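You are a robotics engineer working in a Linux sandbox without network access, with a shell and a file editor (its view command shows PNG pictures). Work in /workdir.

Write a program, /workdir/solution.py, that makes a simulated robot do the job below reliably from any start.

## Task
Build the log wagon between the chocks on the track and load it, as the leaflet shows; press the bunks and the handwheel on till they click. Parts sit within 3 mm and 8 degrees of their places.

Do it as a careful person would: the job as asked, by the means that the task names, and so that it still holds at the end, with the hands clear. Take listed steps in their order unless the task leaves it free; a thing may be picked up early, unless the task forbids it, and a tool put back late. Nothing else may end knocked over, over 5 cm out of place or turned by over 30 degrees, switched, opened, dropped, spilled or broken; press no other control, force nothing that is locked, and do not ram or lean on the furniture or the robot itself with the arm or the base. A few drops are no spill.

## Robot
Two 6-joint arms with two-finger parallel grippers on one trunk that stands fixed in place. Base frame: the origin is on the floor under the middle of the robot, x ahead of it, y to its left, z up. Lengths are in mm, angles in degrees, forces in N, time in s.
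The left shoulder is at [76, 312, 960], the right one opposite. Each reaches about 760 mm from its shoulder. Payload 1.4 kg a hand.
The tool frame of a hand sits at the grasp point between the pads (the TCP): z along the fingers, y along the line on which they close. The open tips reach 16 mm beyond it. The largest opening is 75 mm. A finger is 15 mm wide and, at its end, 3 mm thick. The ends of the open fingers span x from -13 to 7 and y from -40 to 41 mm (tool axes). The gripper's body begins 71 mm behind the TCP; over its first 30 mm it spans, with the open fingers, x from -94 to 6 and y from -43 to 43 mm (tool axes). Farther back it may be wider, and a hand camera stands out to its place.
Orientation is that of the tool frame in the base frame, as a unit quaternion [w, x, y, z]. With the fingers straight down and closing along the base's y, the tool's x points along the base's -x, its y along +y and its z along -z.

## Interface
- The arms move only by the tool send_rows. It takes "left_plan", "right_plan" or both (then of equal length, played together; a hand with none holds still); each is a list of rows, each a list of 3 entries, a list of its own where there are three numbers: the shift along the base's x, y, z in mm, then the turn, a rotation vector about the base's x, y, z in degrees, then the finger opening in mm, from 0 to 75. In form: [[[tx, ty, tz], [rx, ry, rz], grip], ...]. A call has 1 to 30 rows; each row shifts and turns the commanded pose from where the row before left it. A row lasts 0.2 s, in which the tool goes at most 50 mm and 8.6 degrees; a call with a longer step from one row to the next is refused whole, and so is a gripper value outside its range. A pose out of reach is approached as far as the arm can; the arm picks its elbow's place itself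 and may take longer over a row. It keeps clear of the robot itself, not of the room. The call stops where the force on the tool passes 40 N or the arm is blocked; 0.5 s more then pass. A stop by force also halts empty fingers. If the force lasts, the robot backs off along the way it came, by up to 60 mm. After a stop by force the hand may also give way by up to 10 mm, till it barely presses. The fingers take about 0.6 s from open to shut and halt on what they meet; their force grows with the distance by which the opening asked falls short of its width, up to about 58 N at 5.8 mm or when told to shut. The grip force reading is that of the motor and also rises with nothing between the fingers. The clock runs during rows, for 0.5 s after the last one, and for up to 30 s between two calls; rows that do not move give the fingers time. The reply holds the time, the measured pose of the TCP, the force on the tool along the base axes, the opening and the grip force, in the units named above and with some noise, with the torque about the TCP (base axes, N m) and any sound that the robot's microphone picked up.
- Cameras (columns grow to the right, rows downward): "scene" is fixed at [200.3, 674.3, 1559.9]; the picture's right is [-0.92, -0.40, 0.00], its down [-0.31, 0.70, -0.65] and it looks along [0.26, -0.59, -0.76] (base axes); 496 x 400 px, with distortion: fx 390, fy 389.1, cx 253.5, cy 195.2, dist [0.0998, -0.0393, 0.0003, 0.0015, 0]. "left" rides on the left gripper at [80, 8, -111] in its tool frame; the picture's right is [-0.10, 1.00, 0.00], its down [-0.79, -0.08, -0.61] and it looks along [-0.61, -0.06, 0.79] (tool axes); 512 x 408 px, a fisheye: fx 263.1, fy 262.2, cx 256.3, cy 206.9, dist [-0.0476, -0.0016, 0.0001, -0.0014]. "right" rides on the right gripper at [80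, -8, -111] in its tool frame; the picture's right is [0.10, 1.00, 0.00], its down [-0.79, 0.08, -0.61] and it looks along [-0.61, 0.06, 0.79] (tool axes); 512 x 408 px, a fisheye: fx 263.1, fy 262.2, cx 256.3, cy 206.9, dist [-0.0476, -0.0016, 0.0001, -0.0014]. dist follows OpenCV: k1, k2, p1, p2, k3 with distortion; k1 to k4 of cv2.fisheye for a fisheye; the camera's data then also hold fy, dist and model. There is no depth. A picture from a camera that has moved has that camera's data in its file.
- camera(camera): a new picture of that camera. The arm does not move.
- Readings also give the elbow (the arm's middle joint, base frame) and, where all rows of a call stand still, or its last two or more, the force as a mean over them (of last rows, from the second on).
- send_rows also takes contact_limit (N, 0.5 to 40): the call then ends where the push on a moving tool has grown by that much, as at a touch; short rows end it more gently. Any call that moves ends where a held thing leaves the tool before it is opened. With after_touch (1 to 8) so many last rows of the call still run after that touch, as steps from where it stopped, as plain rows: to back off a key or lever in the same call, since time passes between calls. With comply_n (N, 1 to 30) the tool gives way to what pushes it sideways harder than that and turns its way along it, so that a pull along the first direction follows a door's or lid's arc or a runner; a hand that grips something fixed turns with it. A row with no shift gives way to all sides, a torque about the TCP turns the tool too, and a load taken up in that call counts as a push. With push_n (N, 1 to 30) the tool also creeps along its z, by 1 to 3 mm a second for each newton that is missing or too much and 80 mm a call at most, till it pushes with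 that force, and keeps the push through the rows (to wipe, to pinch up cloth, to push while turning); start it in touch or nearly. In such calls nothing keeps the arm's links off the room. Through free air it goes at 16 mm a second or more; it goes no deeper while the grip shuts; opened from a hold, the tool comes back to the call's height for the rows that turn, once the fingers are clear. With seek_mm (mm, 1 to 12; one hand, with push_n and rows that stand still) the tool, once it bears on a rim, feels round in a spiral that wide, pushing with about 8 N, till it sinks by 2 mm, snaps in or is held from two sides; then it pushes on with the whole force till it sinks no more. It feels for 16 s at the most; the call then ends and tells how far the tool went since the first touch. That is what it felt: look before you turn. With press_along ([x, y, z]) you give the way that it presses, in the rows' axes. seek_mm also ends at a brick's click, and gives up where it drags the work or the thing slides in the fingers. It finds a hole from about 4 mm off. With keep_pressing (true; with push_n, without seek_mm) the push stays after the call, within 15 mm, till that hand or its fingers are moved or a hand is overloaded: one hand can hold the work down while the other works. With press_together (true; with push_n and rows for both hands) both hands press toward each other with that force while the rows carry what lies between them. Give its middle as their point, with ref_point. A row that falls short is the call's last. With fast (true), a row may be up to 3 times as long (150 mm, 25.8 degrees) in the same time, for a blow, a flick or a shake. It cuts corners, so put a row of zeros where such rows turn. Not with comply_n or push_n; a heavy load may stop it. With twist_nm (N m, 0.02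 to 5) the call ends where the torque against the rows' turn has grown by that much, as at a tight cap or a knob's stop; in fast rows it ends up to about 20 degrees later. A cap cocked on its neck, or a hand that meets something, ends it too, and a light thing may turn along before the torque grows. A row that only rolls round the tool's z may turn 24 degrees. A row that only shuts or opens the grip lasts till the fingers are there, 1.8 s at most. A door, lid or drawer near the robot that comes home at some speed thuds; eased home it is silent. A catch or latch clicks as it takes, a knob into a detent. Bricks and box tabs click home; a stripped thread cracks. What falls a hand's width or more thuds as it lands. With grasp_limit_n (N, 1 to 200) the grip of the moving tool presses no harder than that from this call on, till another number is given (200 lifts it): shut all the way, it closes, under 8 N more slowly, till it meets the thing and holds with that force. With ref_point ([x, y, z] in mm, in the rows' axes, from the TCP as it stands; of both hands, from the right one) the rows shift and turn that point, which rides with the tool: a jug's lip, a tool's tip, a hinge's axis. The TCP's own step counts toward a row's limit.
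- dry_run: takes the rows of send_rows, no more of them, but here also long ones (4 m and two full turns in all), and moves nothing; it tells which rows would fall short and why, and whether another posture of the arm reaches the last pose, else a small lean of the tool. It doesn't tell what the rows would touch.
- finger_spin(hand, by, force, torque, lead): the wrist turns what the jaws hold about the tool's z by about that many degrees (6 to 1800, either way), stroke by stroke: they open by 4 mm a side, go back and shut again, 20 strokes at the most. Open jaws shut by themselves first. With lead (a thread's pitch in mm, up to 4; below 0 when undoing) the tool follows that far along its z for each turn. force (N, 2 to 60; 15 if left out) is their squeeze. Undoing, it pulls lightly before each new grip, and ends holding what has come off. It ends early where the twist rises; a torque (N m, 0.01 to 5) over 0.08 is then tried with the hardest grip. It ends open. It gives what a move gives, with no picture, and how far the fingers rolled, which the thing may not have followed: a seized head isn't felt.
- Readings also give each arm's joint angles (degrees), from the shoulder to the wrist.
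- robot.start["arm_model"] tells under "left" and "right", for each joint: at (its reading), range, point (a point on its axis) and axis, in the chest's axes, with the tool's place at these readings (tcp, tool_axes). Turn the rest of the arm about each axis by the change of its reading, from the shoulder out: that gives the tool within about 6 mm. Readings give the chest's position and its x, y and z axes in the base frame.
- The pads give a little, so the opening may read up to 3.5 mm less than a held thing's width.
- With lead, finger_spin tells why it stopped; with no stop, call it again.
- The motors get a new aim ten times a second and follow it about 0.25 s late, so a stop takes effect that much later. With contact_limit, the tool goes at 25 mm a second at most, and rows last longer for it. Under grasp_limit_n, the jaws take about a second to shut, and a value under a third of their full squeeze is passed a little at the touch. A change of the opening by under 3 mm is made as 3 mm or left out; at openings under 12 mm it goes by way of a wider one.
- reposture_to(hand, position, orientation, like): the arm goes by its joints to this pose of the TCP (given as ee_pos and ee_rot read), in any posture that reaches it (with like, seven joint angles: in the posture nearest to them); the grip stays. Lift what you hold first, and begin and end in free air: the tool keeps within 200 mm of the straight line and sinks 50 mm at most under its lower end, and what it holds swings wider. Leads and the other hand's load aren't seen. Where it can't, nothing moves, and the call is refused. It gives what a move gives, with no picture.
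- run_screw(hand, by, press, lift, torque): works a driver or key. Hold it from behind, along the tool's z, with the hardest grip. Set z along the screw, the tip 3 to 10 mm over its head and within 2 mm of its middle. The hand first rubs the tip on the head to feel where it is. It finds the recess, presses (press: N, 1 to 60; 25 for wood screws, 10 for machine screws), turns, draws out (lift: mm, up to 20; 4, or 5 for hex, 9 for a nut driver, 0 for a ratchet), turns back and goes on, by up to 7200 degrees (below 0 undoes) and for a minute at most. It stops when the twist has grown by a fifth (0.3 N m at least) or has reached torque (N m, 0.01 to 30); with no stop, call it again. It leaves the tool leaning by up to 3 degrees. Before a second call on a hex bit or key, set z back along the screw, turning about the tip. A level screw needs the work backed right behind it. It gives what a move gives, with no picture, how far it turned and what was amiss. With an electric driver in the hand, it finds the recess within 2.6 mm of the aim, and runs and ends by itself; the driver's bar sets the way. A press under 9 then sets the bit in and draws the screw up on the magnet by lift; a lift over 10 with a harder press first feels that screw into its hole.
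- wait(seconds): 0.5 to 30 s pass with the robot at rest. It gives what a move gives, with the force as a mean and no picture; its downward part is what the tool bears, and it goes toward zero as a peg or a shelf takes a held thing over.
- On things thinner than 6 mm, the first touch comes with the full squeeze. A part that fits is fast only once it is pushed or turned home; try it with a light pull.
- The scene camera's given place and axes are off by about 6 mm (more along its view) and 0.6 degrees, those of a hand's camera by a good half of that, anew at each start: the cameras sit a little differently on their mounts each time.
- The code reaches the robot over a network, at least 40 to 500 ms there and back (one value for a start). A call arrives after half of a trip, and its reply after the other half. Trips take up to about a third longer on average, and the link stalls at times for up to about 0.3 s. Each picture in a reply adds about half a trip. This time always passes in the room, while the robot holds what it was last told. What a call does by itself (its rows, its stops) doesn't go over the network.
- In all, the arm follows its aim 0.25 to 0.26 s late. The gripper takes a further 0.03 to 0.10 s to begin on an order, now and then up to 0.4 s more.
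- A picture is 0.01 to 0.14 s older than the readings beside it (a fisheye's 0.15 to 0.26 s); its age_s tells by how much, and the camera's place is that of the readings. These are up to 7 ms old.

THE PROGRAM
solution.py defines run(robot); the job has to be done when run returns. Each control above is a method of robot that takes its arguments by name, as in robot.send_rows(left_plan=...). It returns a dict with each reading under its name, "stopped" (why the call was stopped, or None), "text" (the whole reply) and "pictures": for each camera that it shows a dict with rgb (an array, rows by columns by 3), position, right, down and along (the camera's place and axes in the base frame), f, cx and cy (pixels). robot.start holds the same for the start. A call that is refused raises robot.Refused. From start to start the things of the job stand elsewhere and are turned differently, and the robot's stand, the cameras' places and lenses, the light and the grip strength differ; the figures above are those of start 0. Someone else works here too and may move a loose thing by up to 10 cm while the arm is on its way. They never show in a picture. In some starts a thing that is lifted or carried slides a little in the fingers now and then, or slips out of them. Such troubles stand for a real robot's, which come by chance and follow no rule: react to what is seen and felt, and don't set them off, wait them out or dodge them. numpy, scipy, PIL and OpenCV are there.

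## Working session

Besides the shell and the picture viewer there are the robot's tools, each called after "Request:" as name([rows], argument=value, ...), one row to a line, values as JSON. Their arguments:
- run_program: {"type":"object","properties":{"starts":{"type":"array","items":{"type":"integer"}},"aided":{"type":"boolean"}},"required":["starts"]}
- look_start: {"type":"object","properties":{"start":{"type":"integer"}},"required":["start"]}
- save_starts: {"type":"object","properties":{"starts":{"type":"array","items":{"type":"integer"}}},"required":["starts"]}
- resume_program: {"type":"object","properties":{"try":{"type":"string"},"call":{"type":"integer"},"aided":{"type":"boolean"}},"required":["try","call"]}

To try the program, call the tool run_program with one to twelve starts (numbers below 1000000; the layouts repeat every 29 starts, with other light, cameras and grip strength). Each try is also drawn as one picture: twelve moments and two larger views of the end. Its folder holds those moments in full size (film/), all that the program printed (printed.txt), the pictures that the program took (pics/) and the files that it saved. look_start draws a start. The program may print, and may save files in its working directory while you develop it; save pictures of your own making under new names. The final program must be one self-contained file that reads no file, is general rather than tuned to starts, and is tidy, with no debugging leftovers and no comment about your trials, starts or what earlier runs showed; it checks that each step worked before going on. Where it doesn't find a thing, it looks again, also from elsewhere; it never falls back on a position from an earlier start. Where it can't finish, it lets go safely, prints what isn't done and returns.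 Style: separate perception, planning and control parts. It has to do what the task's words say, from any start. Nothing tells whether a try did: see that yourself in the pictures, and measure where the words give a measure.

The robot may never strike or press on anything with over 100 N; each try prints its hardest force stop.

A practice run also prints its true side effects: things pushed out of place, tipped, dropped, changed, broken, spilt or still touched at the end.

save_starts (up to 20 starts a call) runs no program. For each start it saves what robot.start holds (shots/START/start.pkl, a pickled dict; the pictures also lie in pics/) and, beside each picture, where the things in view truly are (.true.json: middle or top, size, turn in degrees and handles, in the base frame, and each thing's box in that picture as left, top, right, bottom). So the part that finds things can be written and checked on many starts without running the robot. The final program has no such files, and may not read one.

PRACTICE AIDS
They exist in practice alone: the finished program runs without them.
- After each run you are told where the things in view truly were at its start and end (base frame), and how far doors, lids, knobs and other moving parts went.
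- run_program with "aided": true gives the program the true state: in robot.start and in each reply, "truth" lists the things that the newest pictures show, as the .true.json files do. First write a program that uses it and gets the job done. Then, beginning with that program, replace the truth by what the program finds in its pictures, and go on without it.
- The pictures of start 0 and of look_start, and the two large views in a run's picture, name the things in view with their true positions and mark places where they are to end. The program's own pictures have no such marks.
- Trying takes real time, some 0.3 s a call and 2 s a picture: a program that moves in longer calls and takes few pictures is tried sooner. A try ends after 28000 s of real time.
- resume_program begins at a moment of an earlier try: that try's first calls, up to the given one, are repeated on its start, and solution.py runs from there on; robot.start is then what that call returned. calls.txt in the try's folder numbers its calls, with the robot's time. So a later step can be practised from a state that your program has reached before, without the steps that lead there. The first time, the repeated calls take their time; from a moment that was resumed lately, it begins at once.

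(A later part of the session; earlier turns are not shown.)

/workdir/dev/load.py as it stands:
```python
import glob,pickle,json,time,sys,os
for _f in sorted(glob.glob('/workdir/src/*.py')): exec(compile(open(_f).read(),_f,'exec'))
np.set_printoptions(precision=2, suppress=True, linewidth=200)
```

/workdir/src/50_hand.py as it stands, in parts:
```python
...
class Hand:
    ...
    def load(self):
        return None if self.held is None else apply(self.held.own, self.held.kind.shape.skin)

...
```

```bash
cd /workdir; cat src/15_fit* src/16_register* src/12_fingers*; cat dev/data.py
```

```text
# ======================================================================================================
# Perception: fitting shapes to the edges in pictures
# ======================================================================================================

def sample(image, pixels):
    """The image's values at an array of pixels that has two dimensions."""
    pixels = pixels.astype(np.float32)
    return cv2.remap(image, pixels[..., 0], pixels[..., 1], cv2.INTER_LINEAR, borderMode=cv2.BORDER_REPLICATE)


def in_picture(view, points, tangents):
    """Pixels and unit normals of lines in the picture, and which of them the picture shows."""
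    pixels = view.project(points)
    normals = unit(view.project(points + 0.5 * tangents) - pixels)[:, ::-1] * [-1, 1]
    return pixels, normals, view.shows(pixels)


def nearest_edges(view, pixels, normals, reach):
    """How far along each normal the likeliest edge lies (px), and how clear it is (0 to 1)."""
    offsets = np.arange(-reach - 1, reach + 1.01, 0.5)
    line = pixels[:, None] + offsets[:, None] * normals[:, None]
    side = normals[:, None, ::-1] * [-1, 1]
    profile = sum(sample(view.tone, line + k * side) for k in (-1, 0, 1)) / 3
    slope = np.linalg.norm(profile[:, 2:] - profile[:, :-2], axis=2)
    strength = slope / (0.03 * profile[:, 1:-1].mean(2) + view.noise)
    offsets, middle = offsets[2:-2], slope[:, 1:-1]
    peak = (middle >= slope[:, :-2]) & (middle > slope[:, 2:])
    merit = peak * np.sqrt(strength[:, 1:-1]) * np.exp(-(offsets / reach) ** 2)
    best, rows = merit.argmax(1), np.arange(len(pixels))
    a, b, c = slope[rows, best], slope[rows, best + 1], slope[rows, best + 2]
    fine = 0.25 * (a - c) / np.minimum(a - 2 * b + c, -1e-6)
    clear = np.clip((strength[rows, best + 1] - 0.7) / 1.8, 0, 1) * (merit[rows, best] > 0)
    return offsets[best] + np.clip(fine, -0.3, 0.3), clear


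def pixel_jacobian(view, points, pixels, normals, pivot):
    """How far lines move along their normals (px) when their points are nudged about the pivot."""
    moved = view.project(points[:, None] + 0.1 * np.eye(3)) - pixels[:, None]
    gradient = (moved * normals[:, None]).sum(2) / 0.1
    return np.c_[gradient, np.cross(points - pivot, gradient)]


def visible_lines(shape, t, view, screens=Solids()):
    """The lines of a shape at pose t that the view shows: points, pixels and normals."""
    eye = view.pose[:3, 3]
    points, tangents = shape.outline(apply(inverse(t), eye))
    points, tangents = apply(t, points), tangents @ t[:3, :3].T
    pixels, normals, shown = in_picture(view, points, tangents)
    if not isinstance(shape, Fingers):
        shown &= ~view.fingers_hide(points)
        shown[shown] = ~(view.screens + screens).hides(points[shown], eye, skin=-0.4)
    return points[shown], pixels[shown], normals[shown]


def spread_prior(spread, rot=np.eye(3)):
    """Information matrix from standard deviations (mm, degrees) along the axes of rot."""
    weights = 1 / (np.array(spread, float) * [1, 1, 1, *[np.pi / 180] * 3]) ** 2
    both = np.kron(np.eye(2), rot)
    return both @ np.diag(weights) @ both.T


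class Fit:
    """A fitted pose, with the share of the shape's lines that the pictures bear out."""

    def __init__(self, t, support=0.0, count=0, information=np.zeros((6, 6))):
        self.pose, self.support, self.count, self.information = t, support, count, information


def edge_terms(shape, t, view, reach, screens):
    """For each visible line: how it moves with the shape, how far off its edge lies, and how clear that is."""
    points, pixels, normals = visible_lines(shape, t, view, screens)
    if not len(points):
        return np.zeros((0, 6)), np.zeros(0), np.zeros(0)
    jac = pixel_jacobian(view, points, pixels, normals, t[:3, 3])
    if not isinstance(shape, Fingers) and np.ptp(shape.hull, axis=0).max() < 100:  # the size of a small thing in a picture doesn't tell how far it is
        sight = unit(points.mean(0) - view.pose[:3, 3])
        jac -= np.outer(jac[:, :3] @ sight, np.r_[sight, np.cross(points.mean(0) - t[:3, 3], sight)])
    return jac, *nearest_edges(view, pixels, normals, reach)


def support(jac, offset, clear, step):
    return (clear * np.exp(-((offset - jac @ step) / 0.8) ** 2)).sum() / (len(offset) + 5)


def robust_step(jac, offset, clear, reach, prior, pull):
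    """The step that brings the lines onto their edges, the information gained, and the lines' support."""
    step = np.zeros(len(prior))
    for width in (reach, 0.5 * reach, 0.3 * reach):
        weight = clear / (1 + ((offset - jac @ step) / width) ** 2) ** 2
        information = jac.T @ (jac * weight[:, None])
        step = np.linalg.solve(information + prior, jac.T @ (weight * offset) + pull)
    return step, information, support(jac, offset, clear, step)


def fit_shape(shape, t, views, prior, reaches=(5, 4, 3, 2, 1.5, 1.5), screens=Solids(), anchor=None):
    """Moves the shape onto the edges of the views, held by the prior at the anchor (or where it began)."""
    anchor = t if anchor is None else anchor
    result = Fit(t)
    for reach in reaches:
        jac, offset, clear = map(np.concatenate, zip(*(edge_terms(shape, t, view, reach, screens) for view in views)))
        if len(offset) < 8:
            return Fit(t)
        step, information, share = robust_step(jac, offset, clear, reach, prior, prior @ difference(anchor, t))
        t = nudged(t, step)
        result = Fit(t, share, len(offset), information)
    return result


def best_fit(shape, guesses, views, prior, screens, merit):
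    """The fit of most merit that starts from one of the guesses."""
    fits = sorted((fit_shape(shape, guess, views[:3], prior, (5, 4, 3, 2), screens) for guess in guesses), key=merit)
    return max((fit_shape(shape, fit.pose, views, prior, (3, 2, 1.5), screens) for fit in fits[-3:]), key=merit)


def adjust(priors, views, screens, reaches=(5, 4, 3, 2, 1.5, 1.5)):
    """Moves things and cameras together until the things' lines lie on the pictures' edges.

    priors tells for each thing how firmly it is held to its place on its carrier, which may be a view or
    another of the things. Gives each thing's Fit; the views get their new poses and covariances."""
    nodes = [*views, *priors]
    part = {node: slice(6 * k, 6 * k + 6) for k, node in enumerate(nodes)}
    prior = linalg.block_diag(*(np.linalg.inv(view.covariance) for view in views), *priors.values())
    anchors = {view: view.pose for view in views} | {thing: thing.own for thing in priors}

    def motion(node, point):
        """How the unknowns move what rides with a node, as a nudge about a point."""
        matrix = np.zeros((6, len(prior)))
        while node is not None:
            if node in part:
                matrix[:, part[node]] = np.eye(6)
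                matrix[:3, part[node]][:, 3:] = np.cross(point - node.pose[:3, 3], np.eye(3))
            node = getattr(node, "carrier", None)
        return matrix

    for reach in reaches:
        terms = {}
        for thing, view in itertools.product(priors, views):
            t = thing.pose
            jac, offset, clear = edge_terms(thing.kind.shape, t, view, reach, screens[thing])
            terms[thing, view] = jac @ (motion(thing, t[:3, 3]) - motion(view, t[:3, 3])), offset, clear
        pull = np.concatenate([difference(node.pose @ inverse(getattr(node, "own", node.pose)) @ anchors[node], node.pose)
                               for node in nodes])
        step, information, _ = robust_step(*map(np.concatenate, zip(*terms.values())), reach, prior, prior @ pull)
        for node in nodes:
            node.pose = nudged(node.pose, step[part[node]])
    covariance = np.linalg.inv(information + prior)
    for view in views:
        own = np.linalg.inv(view.covariance)
        view.covariance = combined(own, np.linalg.inv(covariance[part[view], part[view]]) - own)
    fits = {}
    for thing in priors:
        shown = [terms[thing, view] for view in views]
        fits[thing] = Fit(thing.pose, support(*map(np.concatenate, zip(*shown)), step), sum(len(term[1]) for term in shown))
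        fits[thing].each = [(round(support(*term, step), 2), len(term[1])) for term in shown]
    return fits
# ======================================================================================================
# Perception: placing each picture in the room
# ======================================================================================================

STEADY = np.diag(np.r_[[0.12] * 3, np.radians([0.03] * 3)] ** 2)


def measure_mount(views, nominal):
    """The camera's pose on the gripper, from the fingers' silhouettes; None if they don't show well."""
    fits, prior = [], spread_prior([4, 4, 4, 0.2, 0.2, 0.2])
    in_tool = [copy.copy(view) for view in views]
    for view in in_tool:
        view.pose = nominal
    for across, down in itertools.product((-4, 0, 4), repeat=2):
        first = pose(nominal[:3, :2] @ [across, down])
        fits.append(fit_shape(views[0].fingers, first, in_tool, prior, anchor=np.eye(4)))
    best = max(fits, key=lambda fit: fit.support)
    return inverse(best.pose) @ nominal if best.support > 0.5 else None


def combined(prior, information):
    """The covariance left by a prior and a picture, no picture being trusted beyond its own steadiness."""
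    return np.linalg.inv(prior + np.linalg.solve(np.eye(6) + information @ STEADY, information))


def register(view, expected, covariance, origin):
    """Places the view by the mat's grid, or else where it was expected. Gives the grid's origin, if known."""
    def turned_to(rot):
        twist = rotvec(rot @ expected[:3, :3].T)
        return nudged(expected, covariance[:, 3:] @ np.linalg.solve(covariance[3:, 3:], twist))

    view.pose, view.covariance, view.share = expected, covariance, 0.0
    marks = grid_marks(view)
    if marks is None:
        return origin
    widths, prior, fits = (4, 3, 2, 1.5, 1, 0.7, 0.5, 0.5), np.linalg.inv(covariance), []
    if origin is not None:
        fits.append((*fit_grid(marks, expected, origin, widths, expected, prior), origin))
    if not fits or fits[0][2] < 0.75:
        levelled = level_by_lines(marks, expected[:3, :3])
        for rot in (levelled, *(about(axis, 2.5 * s) @ levelled for axis in (EX, EY) for s in (-1, 1))):
            guess, corner = search_grid(marks, turned_to(rot), origin)
            fits.append((*fit_grid(marks, guess, corner, widths, guess, prior / 4), corner))
            if fits[-1][2] > 0.75:
                break
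    camera, information, share, corner = max(fits, key=lambda fit: fit[2])
    slip = (turned_to(camera[:3, :3]) - camera)[:2, 3]
    if origin is None:
        corner = corner + slip
    else:
        slip -= wrapped(slip, GRID)
    camera = shifted(camera, np.r_[slip, 0])
    surprise = difference(camera, expected)
    if share < 0.6 or surprise @ prior @ surprise > 150:
        return origin
    view.pose, view.covariance, view.share = camera, combined(prior, information), share
    return corner
class Fingers:
    """The two fingers as their own camera sees them, in the tool's axes."""

    # Straight stretches of a finger's silhouette: two ends as (x, distance from the pad's plane, z), and a count.
    STRETCHES = (((-10.7, -0.1, 9.0), (-30.5, 0.85, -12.2), 14), ((6.7, 3.1, 11.6), (6.4, 6.9, -9.5), 8),
                 ((6.3, 8.9, -15.8), (6.4, 19.8, -42.2), 10), ((5.9, 1.1, 15.5), (5.9, 1.4, 15.5), 2))
    # The finger's section at several z: the x of its slanted edge, and its thickness.
    Z = (-62.0, -52.0, -42.0, -27.0, -12.0, 11.0, 16.0)
    BACK = (-95.0, -95.0, -77.0, -50.0, -31.0, -9.5, -4.5)
    THICK = (26.0, 24.0, 20.0, 13.6, 7.4, 3.2, 2.4)
    FRONT = 6.5

    def __init__(self, opening):
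        self.opening = opening

    @property
    def body(self):
        levels = (16, 11, 4, -4, -12, -20, -27, -35, -42, -52, -62)
        return union(box((np.interp((a + b) / 2, self.Z, self.BACK), self.FRONT),
                         side * (self.opening / 2 + np.array([0, np.interp((a + b) / 2, self.Z, self.THICK)])), (a, b))
                     for a, b in zip(levels, levels[1:]) for side in SIDES)

    def outline(self, eye):
        points, tangents = [], []
        for side, (a, b, count) in itertools.product((-1, 1), self.STRETCHES):
            a, b = (np.array([x, side * (y + self.opening / 2), z]) for x, y, z in (a, b))
            points.append(np.linspace(a, b, count))
            tangents.append(np.tile(unit(b - a), (count, 1)))
        return np.concatenate(points), np.concatenate(tangents)

    def hide(self, points, eye, margin=1.2):
        """Whether the fingers or the gripper's body stand between the eye and each point."""
        hidden = np.zeros(len(points), bool)
        if not len(points):
            return hidden
        sight = points - eye
        with np.errstate(divide="ignore", invalid="ignore"):
            shares = [(self.FRONT - eye[0]) / sight[:, 0]]
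            shares += [(side * (self.opening / 2 + 0.3) - eye[1]) / sight[:, 1] for side in (-1, 1)]
            for k, share in enumerate(shares):
                x, y, z = (eye + share[:, None] * sight).T
                ahead = (share > 0) & (share < 1)
                pad = margin if k == 0 else 0.0
                off = np.abs(y) - self.opening / 2
                hidden |= (ahead & (z < self.Z[-1] + margin) & (x < self.FRONT + margin) & (off > -pad)
                           & (x > np.interp(z, self.Z, self.BACK) - 3 * margin)
                           & (off < np.interp(z, self.Z, self.THICK) + margin))
                if k == 0:
                    hidden |= ahead & (z < self.Z[0] + 4) & (np.abs(y) < self.opening / 2 + 40)
        return hidden | (sight[:, 2] < -0.5 * sight[:, 0])


exec(open('/workdir/dev/load.py').read())
def load_views(path):
    D=pickle.load(open(path,'rb')); V=[]; lens={}
    for i,d in enumerate(D['views']):
        if d['side'] not in lens: lens[d['side']]=Lens(d['picture'])
        v=View(d['picture'],lens[d['side']],d['opening']); v.pose,v.covariance,v.share,v.mount=d['pose'],d['cov'],d['share'],d['mount']; v.side=d['side']; v.tag=d['tag']; v.i=i; V.append(v)
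    return D,V
def upright(v,scale=1.0,gamma=0.8,text=None,dots=()):
    im=v.rgb[:,:,::-1]; im=(255*(im/255.)**gamma).astype(np.uint8)
    im=cv2.resize(cv2.rotate(im,cv2.ROTATE_180),None,fx=scale,fy=scale,interpolation=cv2.INTER_AREA if scale<1 else cv2.INTER_CUBIC)
    for px,col in dots:
        for q in ([511,407]-px+.5)*scale-.5: cv2.circle(im,tuple(np.round(q*16).astype(int)),12,col,-1,cv2.LINE_AA,4)
    cv2.putText(im,str(v.i) if text is None else text,(5,18),0,0.6,(0,255,255),2); return im
def crop(v,centre,half=48,sc=4,gamma=0.7,dots=(),text=None):
    u=np.round(v.project(centre)).astype(int)
    im=cv2.warpAffine(v.rgb[:,:,::-1],np.array([[-sc,0,sc*(u[0]+half)],[0,-sc,sc*(u[1]+half)]],float),(2*half*sc,2*half*sc),flags=cv2.INTER_CUBIC)
    im=(255*(im/255.)**gamma).astype(np.uint8)
    for px,col in dots:
        for q in (u+half-px)*sc: cv2.circle(im,tuple(np.round(q*16).astype(int)),14,col,-1,cv2.LINE_AA,4)
    cv2.putText(im,str(v.i) if text is None else text,(5,18),0,0.55,(0,255,255),2); return im
def sheet(ims,cols,name='/workdir/v/a.png'):
    ims=list(ims)
    while len(ims)%cols: ims.append(ims[0]*0)
    cv2.imwrite(name,np.vstack([np.hstack(ims[i:i+cols]) for i in range(0,len(ims),cols)]))
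KINDS={'wheelset':WHEELSET,'wagon frame':FRAME,'knuckle coupler':COUPLER,'stake':STAKE,'log':LOG,'log bunk':BUNK,'brake handwheel':HANDWHEEL,'chocked track':TRACK,'wagon frame board':FRAME_BOARD,'wheel and log board':LOG_BOARD}
def offset(D): return np.r_[wrapped(D['origin']-[-8.5,-5],50),0]
def truth_things(D):
    out=[]
    for t in D['truth']:
        k=KINDS.get(t['name'])
        if k is None: continue
        h=k.shape.hull; c=(h.min(0)+h.max(0))/2; R=about(EZ,t['yaw'])
        out.append((k,pose(np.array(t['centre'])+offset(D)-R@c,R),t))
    return out
NK={k.name:k for k in list(globals().values()) if isinstance(k,Kind)}
_LENS={}
def wview(run,n,lensrun=None):
    d=pickle.load(open('%s/w/%03d.pkl'%(run,n),'rb')); lr=lensrun or run
    if lr not in _LENS: P=pickle.load(open(lr+'/lens.pkl','rb')); _LENS[lr]={s:(P[s],Lens(P[s])) for s in('left','right')}
    p,lens=_LENS[lr][d['side']]; v=View(dict(p,rgb=d['rgb'] if 'rgb' in d else cv2.imread('%s/pics/%03d_%s.png'%(run,n,d['side']))[:,:,::-1]),lens,d['opening'])
    v.pose,v.covariance,v.share,v.mount,v.side,v.i=d['pose'],d['cov'],d['share'],d['mount'],d['side'],n; v.screens=Solids(*d['screens'])
    v.things=[Thing(NK[k],t) for k,t,h in d['things']]; v.held=[t for t,(k,_,h) in zip(v.things,d['things']) if h]
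    return v
def load_find(path):
    d=pickle.load(open(path,'rb')); run=os.path.dirname(os.path.dirname(path))
    return d,NK[d['kind']],[wview(run,n) for n in d['views']],Solids(*d['others'])
```

```bash
cd /workdir; cat src/05_solids* src/10_camera*; ls runs | tail -5; ls dev; ls shots | head -40
```

```text
class Solids:
    """A body made of boxes and cylinders (round about their own z)."""

    def __init__(self, poses=(), halves=(), round_=()):
        self.poses = np.array(poses, float).reshape(-1, 4, 4)
        self.halves = np.array(halves, float).reshape(-1, 3)
        self.round = np.array(round_, bool).reshape(-1)

    def __add__(self, other):
        return Solids(np.concatenate([self.poses, other.poses]), np.concatenate([self.halves, other.halves]),
                      np.concatenate([self.round, other.round]))

    def __len__(self):
        return len(self.round)

    def at(self, t):
        return Solids(t @ self.poses, self.halves, self.round)

    def near(self, point, radius):
        keep = self.distances(np.array([point]))[0] < radius
        return Solids(self.poses[keep], self.halves[keep], self.round[keep])

    def _local(self, points):
        rots = self.poses[:, :3, :3]
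        flat = points @ rots.transpose(1, 0, 2).reshape(3, -1)
        return flat.reshape(len(points), -1, 3) - np.einsum("mi,mij->mj", self.poses[:, :3, 3], rots)

    def distances(self, points):
        """Signed distance of each point from each solid."""
        local = self._local(points)
        over = np.abs(local) - self.halves
        over[:, self.round, 0] = np.hypot(local[:, self.round, 0], local[:, self.round, 1]) - self.halves[self.round, 0]
        over[:, self.round, 1] = -1e3
        return np.sqrt((np.maximum(over, 0) ** 2).sum(2)) + np.minimum(over.max(2), 0)

    def distance(self, points):
        return self.distances(points).min(1) if len(self) else np.full(len(points), 1e3)

    def hides(self, points, eye, skin=0.25):
        """Whether the line of sight from the eye to each point passes through the body."""
        if not len(self) or not len(points):
            return np.zeros(len(points), bool)
        start, half = self._local(points), self.halves - skin
        step = self._local(eye[None]) - start
        step[np.abs(step) < 1e-9] = 1e-9
        a, b = (-half - start) / step, (half - start) / step
        enter, leave = np.minimum(a, b).max(2), np.maximum(a, b).min(2)
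        s, d = start[:, self.round, :2], step[:, self.round, :2]
        dd, sd = (d * d).sum(2), (s * d).sum(2)
        square = sd * sd - dd * ((s * s).sum(2) - half[self.round, 0] ** 2)
        root = np.sqrt(np.maximum(square, 0))
        enter[:, self.round] = np.maximum(enter[:, self.round], np.where(square > 0, (-sd - root) / dd, 2))
        leave[:, self.round] = np.minimum(leave[:, self.round], (-sd + root) / dd)
        return ((enter < leave) & (leave > 0) & (enter < 1)).any(1)


def box(x, y, z):
    """A box between the given (low, high) bounds."""
    low, high = np.sort(np.array([x, y, z], float), 1).T
    return Solids([pose((low + high) / 2)], [(high - low) / 2], [False])


def cylinder(a, b, radius):
    a, b = np.array(a, float), np.array(b, float)
    z = unit(b - a)
    x = unit(np.cross(EY if abs(z[1]) < 0.9 else EZ, z))
    return Solids([pose((a + b) / 2, np.array([x, np.cross(z, x), z]).T)],
                  [(radius, radius, np.linalg.norm(b - a) / 2)], [True])


def union(bodies):
    return sum(bodies, Solids())


def spaced(half, step):
    count = max(2, int(round(2 * half / step)))
    return ((np.arange(count) + 0.5) / count * 2 - 1) * half


def circle(centre, radius, step, rot=np.eye(3)):
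    """Points round a circle about rot's z, and their outward normals."""
    angle = spaced(np.pi, min(step / radius, 0.45))
    outward = np.c_[np.cos(angle), np.sin(angle), 0 * angle] @ rot.T
    return centre + radius * outward, outward


def sharp_edges(body, step):
    """Points on the solids' sharp edges, each with the normals of its two faces."""
    found = []
    for t, half, is_round in zip(body.poses, body.halves, body.round):
        axes = t[:3, :3].T
        for sign in (-1, 1) if is_round else ():
            points, outward = circle(t[:3, 3] + sign * half[2] * axes[2], half[0], step, t[:3, :3])
            found.append(np.stack(np.broadcast_arrays(points, outward, sign * axes[2]), 1))
        for k, a, b in () if is_round else itertools.product(range(3), (-1, 1), (-1, 1)):
            i, j = (k + 1) % 3, (k + 2) % 3
            points = t[:3, 3] + a * half[i] * axes[i] + b * half[j] * axes[j] + np.outer(spaced(half[k], step), axes[k])
            found.append(np.stack(np.broadcast_arrays(points, a * axes[i], b * axes[j]), 1))
    return np.concatenate(found)


def thinned(points, count):
    """So many of the points, spread evenly."""
    chosen, room = [], np.linalg.norm(points - points.mean(0), axis=1) + 1e3
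    for _ in range(min(count, len(points))):
        chosen.append(points[room.argmax()])
        room = np.minimum(room, np.linalg.norm(points - chosen[-1], axis=1))
    return np.array(chosen)


class Shape:
    """A rigid thing as the cameras see it: its body, and the lines that show on it."""

    def __init__(self, body, step=3.0, drawn=None, rings=()):
        self.body, self.step = body, step
        self.drawn = body if drawn is None else drawn
        edges = sharp_edges(self.drawn, step)
        point, one, other = edges.transpose(1, 0, 2)
        free = [body.distance(point + 0.3 * (a * one + b * other)) > 0 for a, b in ((1, -1), (-1, 1), (1, 1))]
        self.kept = (free[0] == free[1]) & free[2]
        edges = edges[self.kept]
        lines = [np.stack([edges[:, 0], np.cross(edges[:, 1], edges[:, 2]), edges[:, 1], edges[:, 2]], 1)]
        for centre, radius, normal in rings:
            rot = cylinder((0, 0, 0), normal, 1).poses[0, :3, :3]
            points, outward = circle(np.array(centre, float), radius, step / 2, rot)
            lines.append(np.stack(np.broadcast_arrays(points, np.cross(rot[:, 2], outward), rot[:, 2], rot[:, 2]), 1))
        self.lines = np.concatenate(lines)
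        self.hull = sharp_edges(body, 8.0)[:, 0]
        shafts = [t[:3, 3] + np.outer(spaced(half[2], 10), t[:3, 2]) + side * half[0] * t[:3, k]
                  for t, half in zip(body.poses[body.round], body.halves[body.round]) for k in (0, 1) for side in SIDES]
        self.skin = thinned(np.concatenate([self.hull, *shafts]), 90)

    def outline(self, eye):
        """Points and directions of the lines that the eye (given in the shape's axes) sees."""
        points, tangents, one, other = self.lines.transpose(1, 0, 2)
        sight = unit(eye - points)
        facing = np.maximum((sight * one).sum(1), (sight * other).sum(1)) > 0.1
        points, tangents = [points[facing]], [tangents[facing]]
        for t, half in zip(self.drawn.poses[self.drawn.round], self.drawn.halves[self.drawn.round]):
            x, y, _ = (eye - t[:3, 3]) @ t[:3, :3]
            if half[2] < 1.5 or np.hypot(x, y) < 1.5 * half[0]:
                continue
            along = spaced(half[2], self.step)
            for side in (-1, 1):
                angle = np.arctan2(y, x) + side * np.arccos(half[0] / np.hypot(x, y))
                rim = t[:3, 3] + half[0] * (np.cos(angle) * t[:3, 0] + np.sin(angle) * t[:3, 1])
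                points.append(rim + np.outer(along, t[:3, 2]))
                tangents.append(np.tile(t[:3, 2], (len(along), 1)))
        points, tangents = np.concatenate(points), np.concatenate(tangents)
        seen = ~self.body.hides(points, eye) & (np.abs((unit(eye - points) * tangents).sum(1)) < 0.95)
        return points[seen], tangents[seen]


# ======================================================================================================
# Perception: pictures, and where they were taken from
# ======================================================================================================

MAT_Z = 742.0
GRID = 50.0


class Lens:
    def __init__(self, picture):
        self.focal = np.array([picture["f"], picture.get("fy", picture["f"])], float)
        self.centre = np.array([picture["cx"], picture["cy"]], float)
        self.dist = np.array(picture.get("dist", np.zeros(5)), float)
        self.fisheye = picture.get("model") == "fisheye"
        self.height, self.width = picture["rgb"].shape[:2]
        u, v = np.meshgrid(np.arange(self.width), np.arange(self.height))
        self.pixel_rays = self.rays(np.stack([u, v], -1).reshape(-1, 2)).reshape(self.height, self.width, 3)

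    def _radial(self, t):
        d, t2 = self.dist, t * t
        return t * (1 + t2 * (d[0] + t2 * (d[1] + t2 * (d[2] + t2 * d[3]))))

    def project(self, points):
        """Pixels of points given in the camera's axes."""
        if self.fisheye:
            r = np.hypot(points[..., 0], points[..., 1]) + 1e-9
            scale = self._radial(np.minimum(np.arctan2(r, points[..., 2]), 1.6)) / r
            return points[..., :2] * scale[..., None] * self.focal + self.centre
        depth = np.maximum(points[..., 2], 1.0)
        a, b, d = points[..., 0] / depth, points[..., 1] / depth, self.dist
        r2 = np.minimum(a * a + b * b, 1.5)
        k = 1 + r2 * (d[0] + r2 * (d[1] + r2 * d[4]))
        x = a * k + 2 * d[2] * a * b + d[3] * (r2 + 2 * a * a)
        y = b * k + d[2] * (r2 + 2 * b * b) + 2 * d[3] * a * b
        return np.stack([x, y], -1) * self.focal + self.centre

    def rays(self, pixels):
        """Unit rays, in the camera's axes, through pixels."""
        xy = (np.asarray(pixels, float) - self.centre) / self.focal
        if self.fisheye:
            r = np.linalg.norm(xy, axis=-1) + 1e-9
            angles = np.linspace(0, 1.6, 800)
            t = np.interp(r, self._radial(angles), angles)
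            return np.c_[xy * (np.sin(t) / r)[:, None], np.cos(t)]
        flat = cv2.undistortPoints(xy.reshape(-1, 1, 2), np.eye(3), self.dist)[:, 0]
        return unit(np.c_[flat, np.ones(len(flat))])


class View:
    """One picture with the camera's pose in the room."""

    def __init__(self, picture, lens, opening):
        self.lens, self.fingers = lens, Fingers(opening)
        self.mount, self.covariance, self.share = np.eye(4), np.eye(6), 0.0
        self.paints, self.sight, self.screens = None, None, Solids()
        self.rgb = np.ascontiguousarray(picture["rgb"])
        axes = np.array([picture["right"], picture["down"], picture["along"]], float).T
        self.pose = pose(picture["position"], Rotation.from_matrix(axes).as_matrix())
        self.tone = cv2.GaussianBlur(self.rgb.astype(np.float32), (0, 0), 0.6)
        self.noise = 0.4 + 1.2 * float(np.median(np.abs(np.diff(self.tone[60:340, 100:400], axis=1))))
        smooth = cv2.GaussianBlur(self.rgb.astype(np.float32), (0, 0), 1.0) + 4
        red, green, blue = np.log(smooth).transpose(2, 0, 1)
        mat = (green - red > 0.17) & (green - blue > 0.03) & (smooth[..., 1] > 28)
        self.mat = cv2.morphologyEx(mat.astype(np.uint8), cv2.MORPH_OPEN, np.ones((3, 3), np.uint8)) > 0

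    def project(self, points):
        return self.lens.project((np.asarray(points, float) - self.pose[:3, 3]) @ self.pose[:3, :3])

    def shows(self, pixels):
        inside = (pixels > 5).all(-1) & (pixels < [self.lens.width - 6, self.lens.height - 6]).all(-1)
        return inside & (np.linalg.norm((pixels - self.lens.centre) / self.lens.focal, axis=-1) < 0.96)

    @property
    def tool(self):
        return self.pose @ inverse(self.mount)

    def doubt(self, point):
        """How far off (mm) the view may see a point, because of its own pose's error."""
        lever = np.c_[np.eye(3), np.cross(point - self.pose[:3, 3], np.eye(3))]
        return np.sqrt(np.trace(lever @ self.covariance @ lever.T))

    def fingers_hide(self, points):
        return self.fingers.hide(apply(inverse(self.tool), points), self.mount[:3, 3])

    def on_plane(self, pixels, z):
        rays = self.lens.rays(pixels) @ self.pose[:3, :3].T
        return self.pose[:3, 3] + rays * ((z - self.pose[2, 3]) / np.minimum(rays[:, 2], -1e-3))[:, None]


def grid_marks(view):
    """Points on the mat's light lines: their rays, the rays' change along the line, and their weights."""
    closed = cv2.morphologyEx(view.mat.astype(np.uint8), cv2.MORPH_CLOSE, np.ones((3, 3), np.uint8))
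    inner = cv2.erode(closed, np.ones((9, 9), np.uint8), borderValue=0) > 0
    if inner.sum() < 1500:
        return None
    light = np.log(view.rgb.astype(np.float32) @ np.float32([0.45, 0.35, 0.2]) + 6)
    smooth = cv2.GaussianBlur(light, (0, 0), 1.1)
    gx, gy = (cv2.Sobel(smooth, cv2.CV_32F, *d, ksize=1) / 2 for d in ((1, 0), (0, 1)))
    xx, yy = (cv2.Sobel(smooth, cv2.CV_32F, *d, ksize=1) for d in ((2, 0), (0, 2)))
    xy = cv2.Sobel(gx, cv2.CV_32F, 0, 1, ksize=1) / 2
    tensor = [cv2.GaussianBlur(a * inner, (0, 0), 3.0) for a in (gx * gx, gx * gy, gy * gy)]
    across = 0.5 * np.arctan2(2 * tensor[1], tensor[0] - tensor[2])
    clean = np.hypot(2 * tensor[1], tensor[0] - tensor[2]) / (tensor[0] + tensor[2] + 1e-12)
    c, s = np.cos(across), np.sin(across)
    bend = -(xx * c * c + 2 * xy * c * s + yy * s * s)
    offset = (gx * c + gy * s) / np.maximum(bend, 1e-6)
    noise = 1.48 * np.median(np.abs(bend[inner]))
    v, u = np.nonzero(inner & (bend > 2.5 * noise) & (np.abs(offset) < 0.6) & (clean > 0.45))
    if len(u) < 80:
        return None
    normal = np.c_[c[v, u], s[v, u]]
    pixels = np.c_[u, v] + normal * offset[v, u, None]
    rays = view.lens.rays(pixels)
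    along = view.lens.rays(pixels + normal[:, ::-1] * [-1, 1]) - rays
    return rays, unit(along), np.minimum(bend[v, u] / (5 * noise), 1.0) * clean[v, u]


def level_by_lines(marks, rot):
    """The camera's turn that makes the marks run along the mat's two axes."""
    rays, along, weight = marks
    planes = np.cross(rays, along)
    for width in (0.2, 0.12, 0.08, 0.05, 0.04, 0.03):
        n, r = planes @ rot.T, rays @ rot.T
        lever = np.sqrt(1.001 - r[:, :2] ** 2)
        axis = np.argmin(np.abs(n[:, :2]) / lever, 1)
        rows = np.arange(len(n))
        error = n[rows, axis] / lever[rows, axis]
        jac = np.cross(n, np.eye(3)[axis]) / lever[rows, axis, None]
        w = weight * (r[:, 2] < -0.25) / (1 + (error / width) ** 2) ** 2
        rot = turn(-np.linalg.solve(jac.T @ (jac * w[:, None]) + 0.5 * np.eye(3), jac.T @ (w * error))) @ rot
    return rot


def fit_grid(marks, camera, origin, widths, expected, prior):
    """Fits the camera's pose so that the marks fall on the grid's lines.

    Gives the pose, the information that the marks add and the share of the marks that agree."""
    rays, along, weight = marks
    rows = np.arange(len(rays))
    for width in widths:
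        r = rays @ camera[:3, :3].T
        n = np.cross(r, along @ camera[:3, :3].T)
        runs = np.argmin(np.abs(n[:, :2]) / np.sqrt(1.001 - r[:, :2] ** 2), 1)
        reach = (MAT_Z - camera[2, 3]) / np.minimum(r[:, 2], -0.05)
        level = (camera[:3, 3] + r * reach[:, None])[rows, 1 - runs] - origin[1 - runs]
        slope = np.eye(3)[1 - runs] - EZ * (r[rows, 1 - runs] / np.minimum(r[:, 2], -0.05))[:, None]
        per_pixel = np.linalg.norm(slope, axis=1) * reach / 260
        error = wrapped(level, GRID) / per_pixel
        jac = np.c_[slope, np.cross(r * reach[:, None], slope)] / per_pixel[:, None]
        usable = weight * (per_pixel < 4.0) * (r[:, 2] < -0.2)
        w = usable * np.clip(1 - (error / (3 * width)) ** 2, 0, 1) ** 2
        information = jac.T @ (jac * w[:, None])
        pull = prior @ difference(camera, expected)
        camera = nudged(camera, -np.linalg.solve(information + prior, jac.T @ (w * error) + pull))
    return camera, information, (usable * (np.abs(error) < 0.8)).sum() / (usable.sum() + 20)


def search_grid(marks, camera, origin):
    """A first guess of the camera's place over the grid, and of the grid's origin if that is not known."""
    rays, along, weight = marks
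    r = rays @ camera[:3, :3].T
    n = np.cross(r, along @ camera[:3, :3].T)
    runs = np.argmin(np.abs(n[:, :2]) / np.sqrt(1.001 - r[:, :2] ** 2), 1)
    flat = r[:, :2] / -np.minimum(r[:, 2], -0.05)[:, None]
    weight = weight / (1 + (flat ** 2).sum(1)) ** 1.5
    heights = camera[2, 3] - MAT_Z + np.arange(-22, 22.1, 1.0)
    waves = np.stack([np.exp(2j * np.pi / GRID * np.outer(heights, flat[runs != k, k])) @ weight[runs != k]
                      for k in (0, 1)], 1)
    best = np.argmax(np.abs(waves).sum(1))
    line = camera[:2, 3] + np.angle(waves[best]) * GRID / (2 * np.pi)
    if origin is None:
        origin = line
    shift = np.r_[wrapped(origin - line, GRID), MAT_Z + heights[best] - camera[2, 3]]
    return shifted(camera, shift), origin


029_start4
030_start4
031_start4
032_start4
033_start13
cam0.py
cols.py
data.py
dbg.py
ef.sh
evalfind.py
ex1.py
ex10.py
ex11.py
ex12.py
ex13.py
ex14.py
ex15.py
ex2.py
ex3.py
ex4.py
ex5.py
ex6.py
ex7.py
ex8.py
ex9.py
ex_base.py
fitarm.py
gt.py
ident.py
kin0.py
load.py
m_finger.py
m_frame.py
m_rest.py
meas.py
mk.sh
mont.py
off.py
ov.py
poses007.pkl
reg.py
reg2.py
servosim.py
src_bak1
surv.py
v7.py
0
1
10
11
12
13
14
15
16
17
18
19
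2
20
21
22
23
24
25
26
27
28
3
4
5
6
7
8
9
```

```bash
cd /workdir; ls shots/0 shots/0/pics; python - <<'P'
import json,glob
for s in range(29):
    T={}
    for f in glob.glob(f'shots/{s}/pics/*.true.json'):
        d=json.load(open(f))
        d=d if isinstance(d,list) else d.get('things',d)
        for t in d: T[(t['name'],tuple(t['centre']))]=t
    if s==0: print(list(T.values())[0])
    print(s,' '.join('%s(%d,%d,%d|%s)'%(t['name'].split()[-1][:4],*t['centre'],'x'.join('%d'%v for v in t['size'])) for k,t in sorted(T.items()) if t['name'].split()[-1] in('coupler','handwheel','bunk','wheelset')))
P
```

```text
shots/0:
pics
start.pkl

shots/0/pics:
000_left.json
000_left.png
000_left.true.json
000_right.json
000_right.png
000_right.true.json
000_scene.json
000_scene.png
000_scene.true.json
{'name': 'wheelset', 'centre': [405.0, -97.0, 764.0], 'size': [36.0, 76.0, 36.0], 'yaw': -116.0, 'tilt': 11, 'foot_top_z': [739.0, 789.0], 'box': [20, 217, 35, 246]}
0 hand(751,352,748|24x26x13) coup(551,319,756|40x18x12) coup(700,369,748|40x18x12) bunk(433,-271,757|18x88x14) bunk(469,-229,757|18x88x14) whee(405,-97,764|36x76x36) whee(468,-175,768|36x76x36)
1 hand(601,327,748|24x26x13) coup(465,265,756|40x18x12) coup(636,279,748|40x18x12) bunk(387,-347,752|18x88x14) bunk(438,-119,757|18x88x14) whee(311,-201,768|36x76x36) whee(320,-99,760|36x76x36)
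2 hand(687,370,748|24x26x13) coup(402,369,756|40x18x12) coup(489,348,756|40x18x12) bunk(278,-216,757|18x88x14) bunk(299,-157,757|18x88x14) whee(270,10,764|36x76x36) whee(299,-103,768|36x76x36)
3 hand(700,243,748|24x26x13) coup(573,291,756|40x18x12) coup(786,347,748|40x18x12) bunk(431,-349,755|18x88x14) bunk(464,-264,757|18x88x14) whee(393,-135,764|36x76x36) whee(462,-210,768|36x76x36)
4 hand(627,332,748|24x26x13) coup(426,312,756|40x18x12) coup(490,286,756|40x18x12) bunk(272,-230,757|18x88x14) bunk(313,-292,755|18x88x14) whee(292,-56,764|36x76x36) whee(310,-160,768|36x76x36)
5 hand(635,358,756|24x26x13) coup(437,285,756|40x18x12) coup(571,340,756|40x18x12) bunk(411,-269,757|18x88x14) bunk(413,-221,757|18x88x14) whee(371,-70,764|36x76x36) whee(385,-161,768|36x76x36)
6 hand(652,425,748|24x26x13) coup(527,368,756|40x18x12) coup(573,368,756|40x18x12) bunk(358,-169,757|18x88x14) bunk(411,-232,757|18x88x14) whee(413,-111,768|36x76x36) whee(413,-25,764|36x76x36)
7 hand(631,375,756|24x26x13) coup(574,341,756|40x18x12) coup(798,365,748|40x18x12) bunk(448,-222,757|18x88x14) bunk(450,-174,757|18x88x14) whee(455,-58,768|36x76x36) whee(466,-119,768|36x76x36)
8 hand(694,248,748|24x26x13) coup(510,227,756|40x18x12) coup(763,221,748|40x18x12) bunk(368,-389,751|18x88x14) bunk(408,-308,757|18x88x14) whee(384,-173,768|36x76x36) whee(411,-254,768|36x76x36)
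9 hand(531,236,756|24x26x13) coup(465,260,756|40x18x12) coup(714,256,748|40x18x12) bunk(359,-339,757|18x88x14) bunk(361,-291,757|18x88x14) whee(298,-240,764|36x76x36) whee(358,-148,768|36x76x36)
10 hand(791,355,748|24x26x13) coup(557,327,756|40x18x12) coup(622,309,756|40x18x12) bunk(377,-110,751|18x88x14) bunk(451,-264,757|18x88x14) whee(458,-162,768|36x76x36) whee(468,-58,764|36x76x36)
11 hand(701,314,748|24x26x13) coup(442,260,756|40x18x12) coup(763,291,748|40x18x12) bunk(450,-101,749|18x88x14) bunk(473,-332,757|18x88x14) whee(397,-181,764|36x76x36) whee(412,-270,764|36x76x36)
12 hand(654,329,748|24x26x13) coup(477,318,756|40x18x12) coup(709,284,748|40x18x12) bunk(344,-281,757|18x88x14) bunk(347,-233,757|18x88x14) whee(300,-108,764|36x76x36) whee(350,-179,768|36x76x36)
13 hand(647,331,750|24x26x13) coup(449,292,756|40x18x12) coup(582,283,756|40x18x12) bunk(371,-300,756|18x88x14) bunk(411,-226,757|18x88x14) whee(392,-69,764|36x76x36) whee(412,-172,768|36x76x36)
14 hand(598,388,756|24x26x13) coup(502,335,756|40x18x12) coup(763,411,748|40x18x12) bunk(389,-245,755|18x88x14) bunk(409,-164,757|18x88x14) whee(386,-96,768|36x76x36) whee(394,2,764|36x76x36)
15 hand(726,409,748|24x26x13) coup(446,380,756|40x18x12) coup(519,392,756|40x18x12) bunk(339,-245,756|18x88x14) bunk(363,-165,757|18x88x14) whee(289,-5,764|36x76x36) whee(363,-111,768|36x76x36)
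16 hand(604,217,748|24x26x13) coup(466,226,756|40x18x12) coup(657,303,748|40x18x12) bunk(308,-391,757|18x88x14) bunk(385,-365,757|18x88x14) whee(319,-279,764|36x76x36) whee(320,-204,764|36x76x36)
17 hand(692,291,748|24x26x13) coup(356,249,756|40x18x12) coup(611,233,748|40x18x12) bunk(367,-336,757|18x88x14) bunk(368,-288,757|18x88x14) whee(297,-167,764|36x76x36) whee(315,-246,764|36x76x36)
18 hand(537,272,756|24x26x13) coup(473,332,756|40x18x12) coup(641,333,748|40x18x12) bunk(288,-140,753|18x88x14) bunk(336,-207,757|18x88x14) whee(309,-293,764|36x76x36) whee(390,-72,764|36x76x36)
19 hand(679,220,748|24x26x13) coup(586,270,756|40x18x12) coup(638,292,756|40x18x12) bunk(416,-355,755|18x88x14) bunk(459,-269,757|18x88x14) whee(421,-128,764|36x76x36) whee(458,-215,768|36x76x36)
20 hand(736,314,748|24x26x13) coup(478,248,756|40x18x12) coup(520,273,756|40x18x12) bunk(297,-351,753|18x88x14) bunk(356,-285,757|18x88x14) whee(356,-157,768|36x76x36) whee(357,-219,768|36x76x36)
21 hand(697,482,748|24x26x13) coup(512,368,756|40x18x12) coup(722,426,748|40x18x12) bunk(413,-181,757|18x88x14) bunk(431,-247,757|18x88x14) whee(372,-42,768|36x76x36) whee(413,-127,768|36x76x36)
22 hand(796,385,748|24x26x13) coup(539,371,756|40x18x12) coup(605,317,748|40x18x12) bunk(362,-243,756|18x88x14) bunk(391,-166,757|18x88x14) whee(347,-14,764|36x76x36) whee(393,-112,768|36x76x36)
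23 hand(669,206,756|24x26x13) coup(525,182,756|40x18x12) coup(788,208,748|40x18x12) bunk(463,-315,757|18x88x14) bunk(488,-390,756|18x88x14) whee(414,-152,760|36x76x36) whee(463,-261,768|36x76x36)
24 hand(702,370,748|24x26x13) coup(557,365,756|40x18x12) coup(776,391,748|40x18x12) bunk(451,-186,757|18x88x14) bunk(454,-234,757|18x88x14) whee(417,-25,764|36x76x36) whee(447,-132,768|36x76x36)
25 hand(574,268,748|24x26x13) coup(527,318,756|40x18x12) coup(667,395,748|40x18x12) bunk(390,-218,757|18x88x14) bunk(398,-291,757|18x88x14) whee(375,-123,768|36x76x36) whee(383,-73,768|36x76x36)
26 hand(592,203,748|24x26x13) coup(420,233,756|40x18x12) coup(539,226,754|40x18x12) bunk(239,-386,751|18x88x14) bunk(329,-379,757|18x88x14) whee(289,-186,768|36x76x36) whee(313,-261,768|36x76x36)
27 hand(598,472,748|24x26x13) coup(475,358,756|40x18x12) coup(697,388,748|40x18x12) bunk(348,-187,757|18x88x14) bunk(349,-235,757|18x88x14) whee(310,-61,768|36x76x36) whee(346,-133,768|36x76x36)
28 hand(528,198,756|24x26x13) coup(422,211,756|40x18x12) coup(687,250,748|40x18x12) bunk(225,-327,751|18x88x14) bunk(314,-350,757|18x88x14) whee(273,-214,768|36x76x36) whee(312,-296,768|36x76x36)
```

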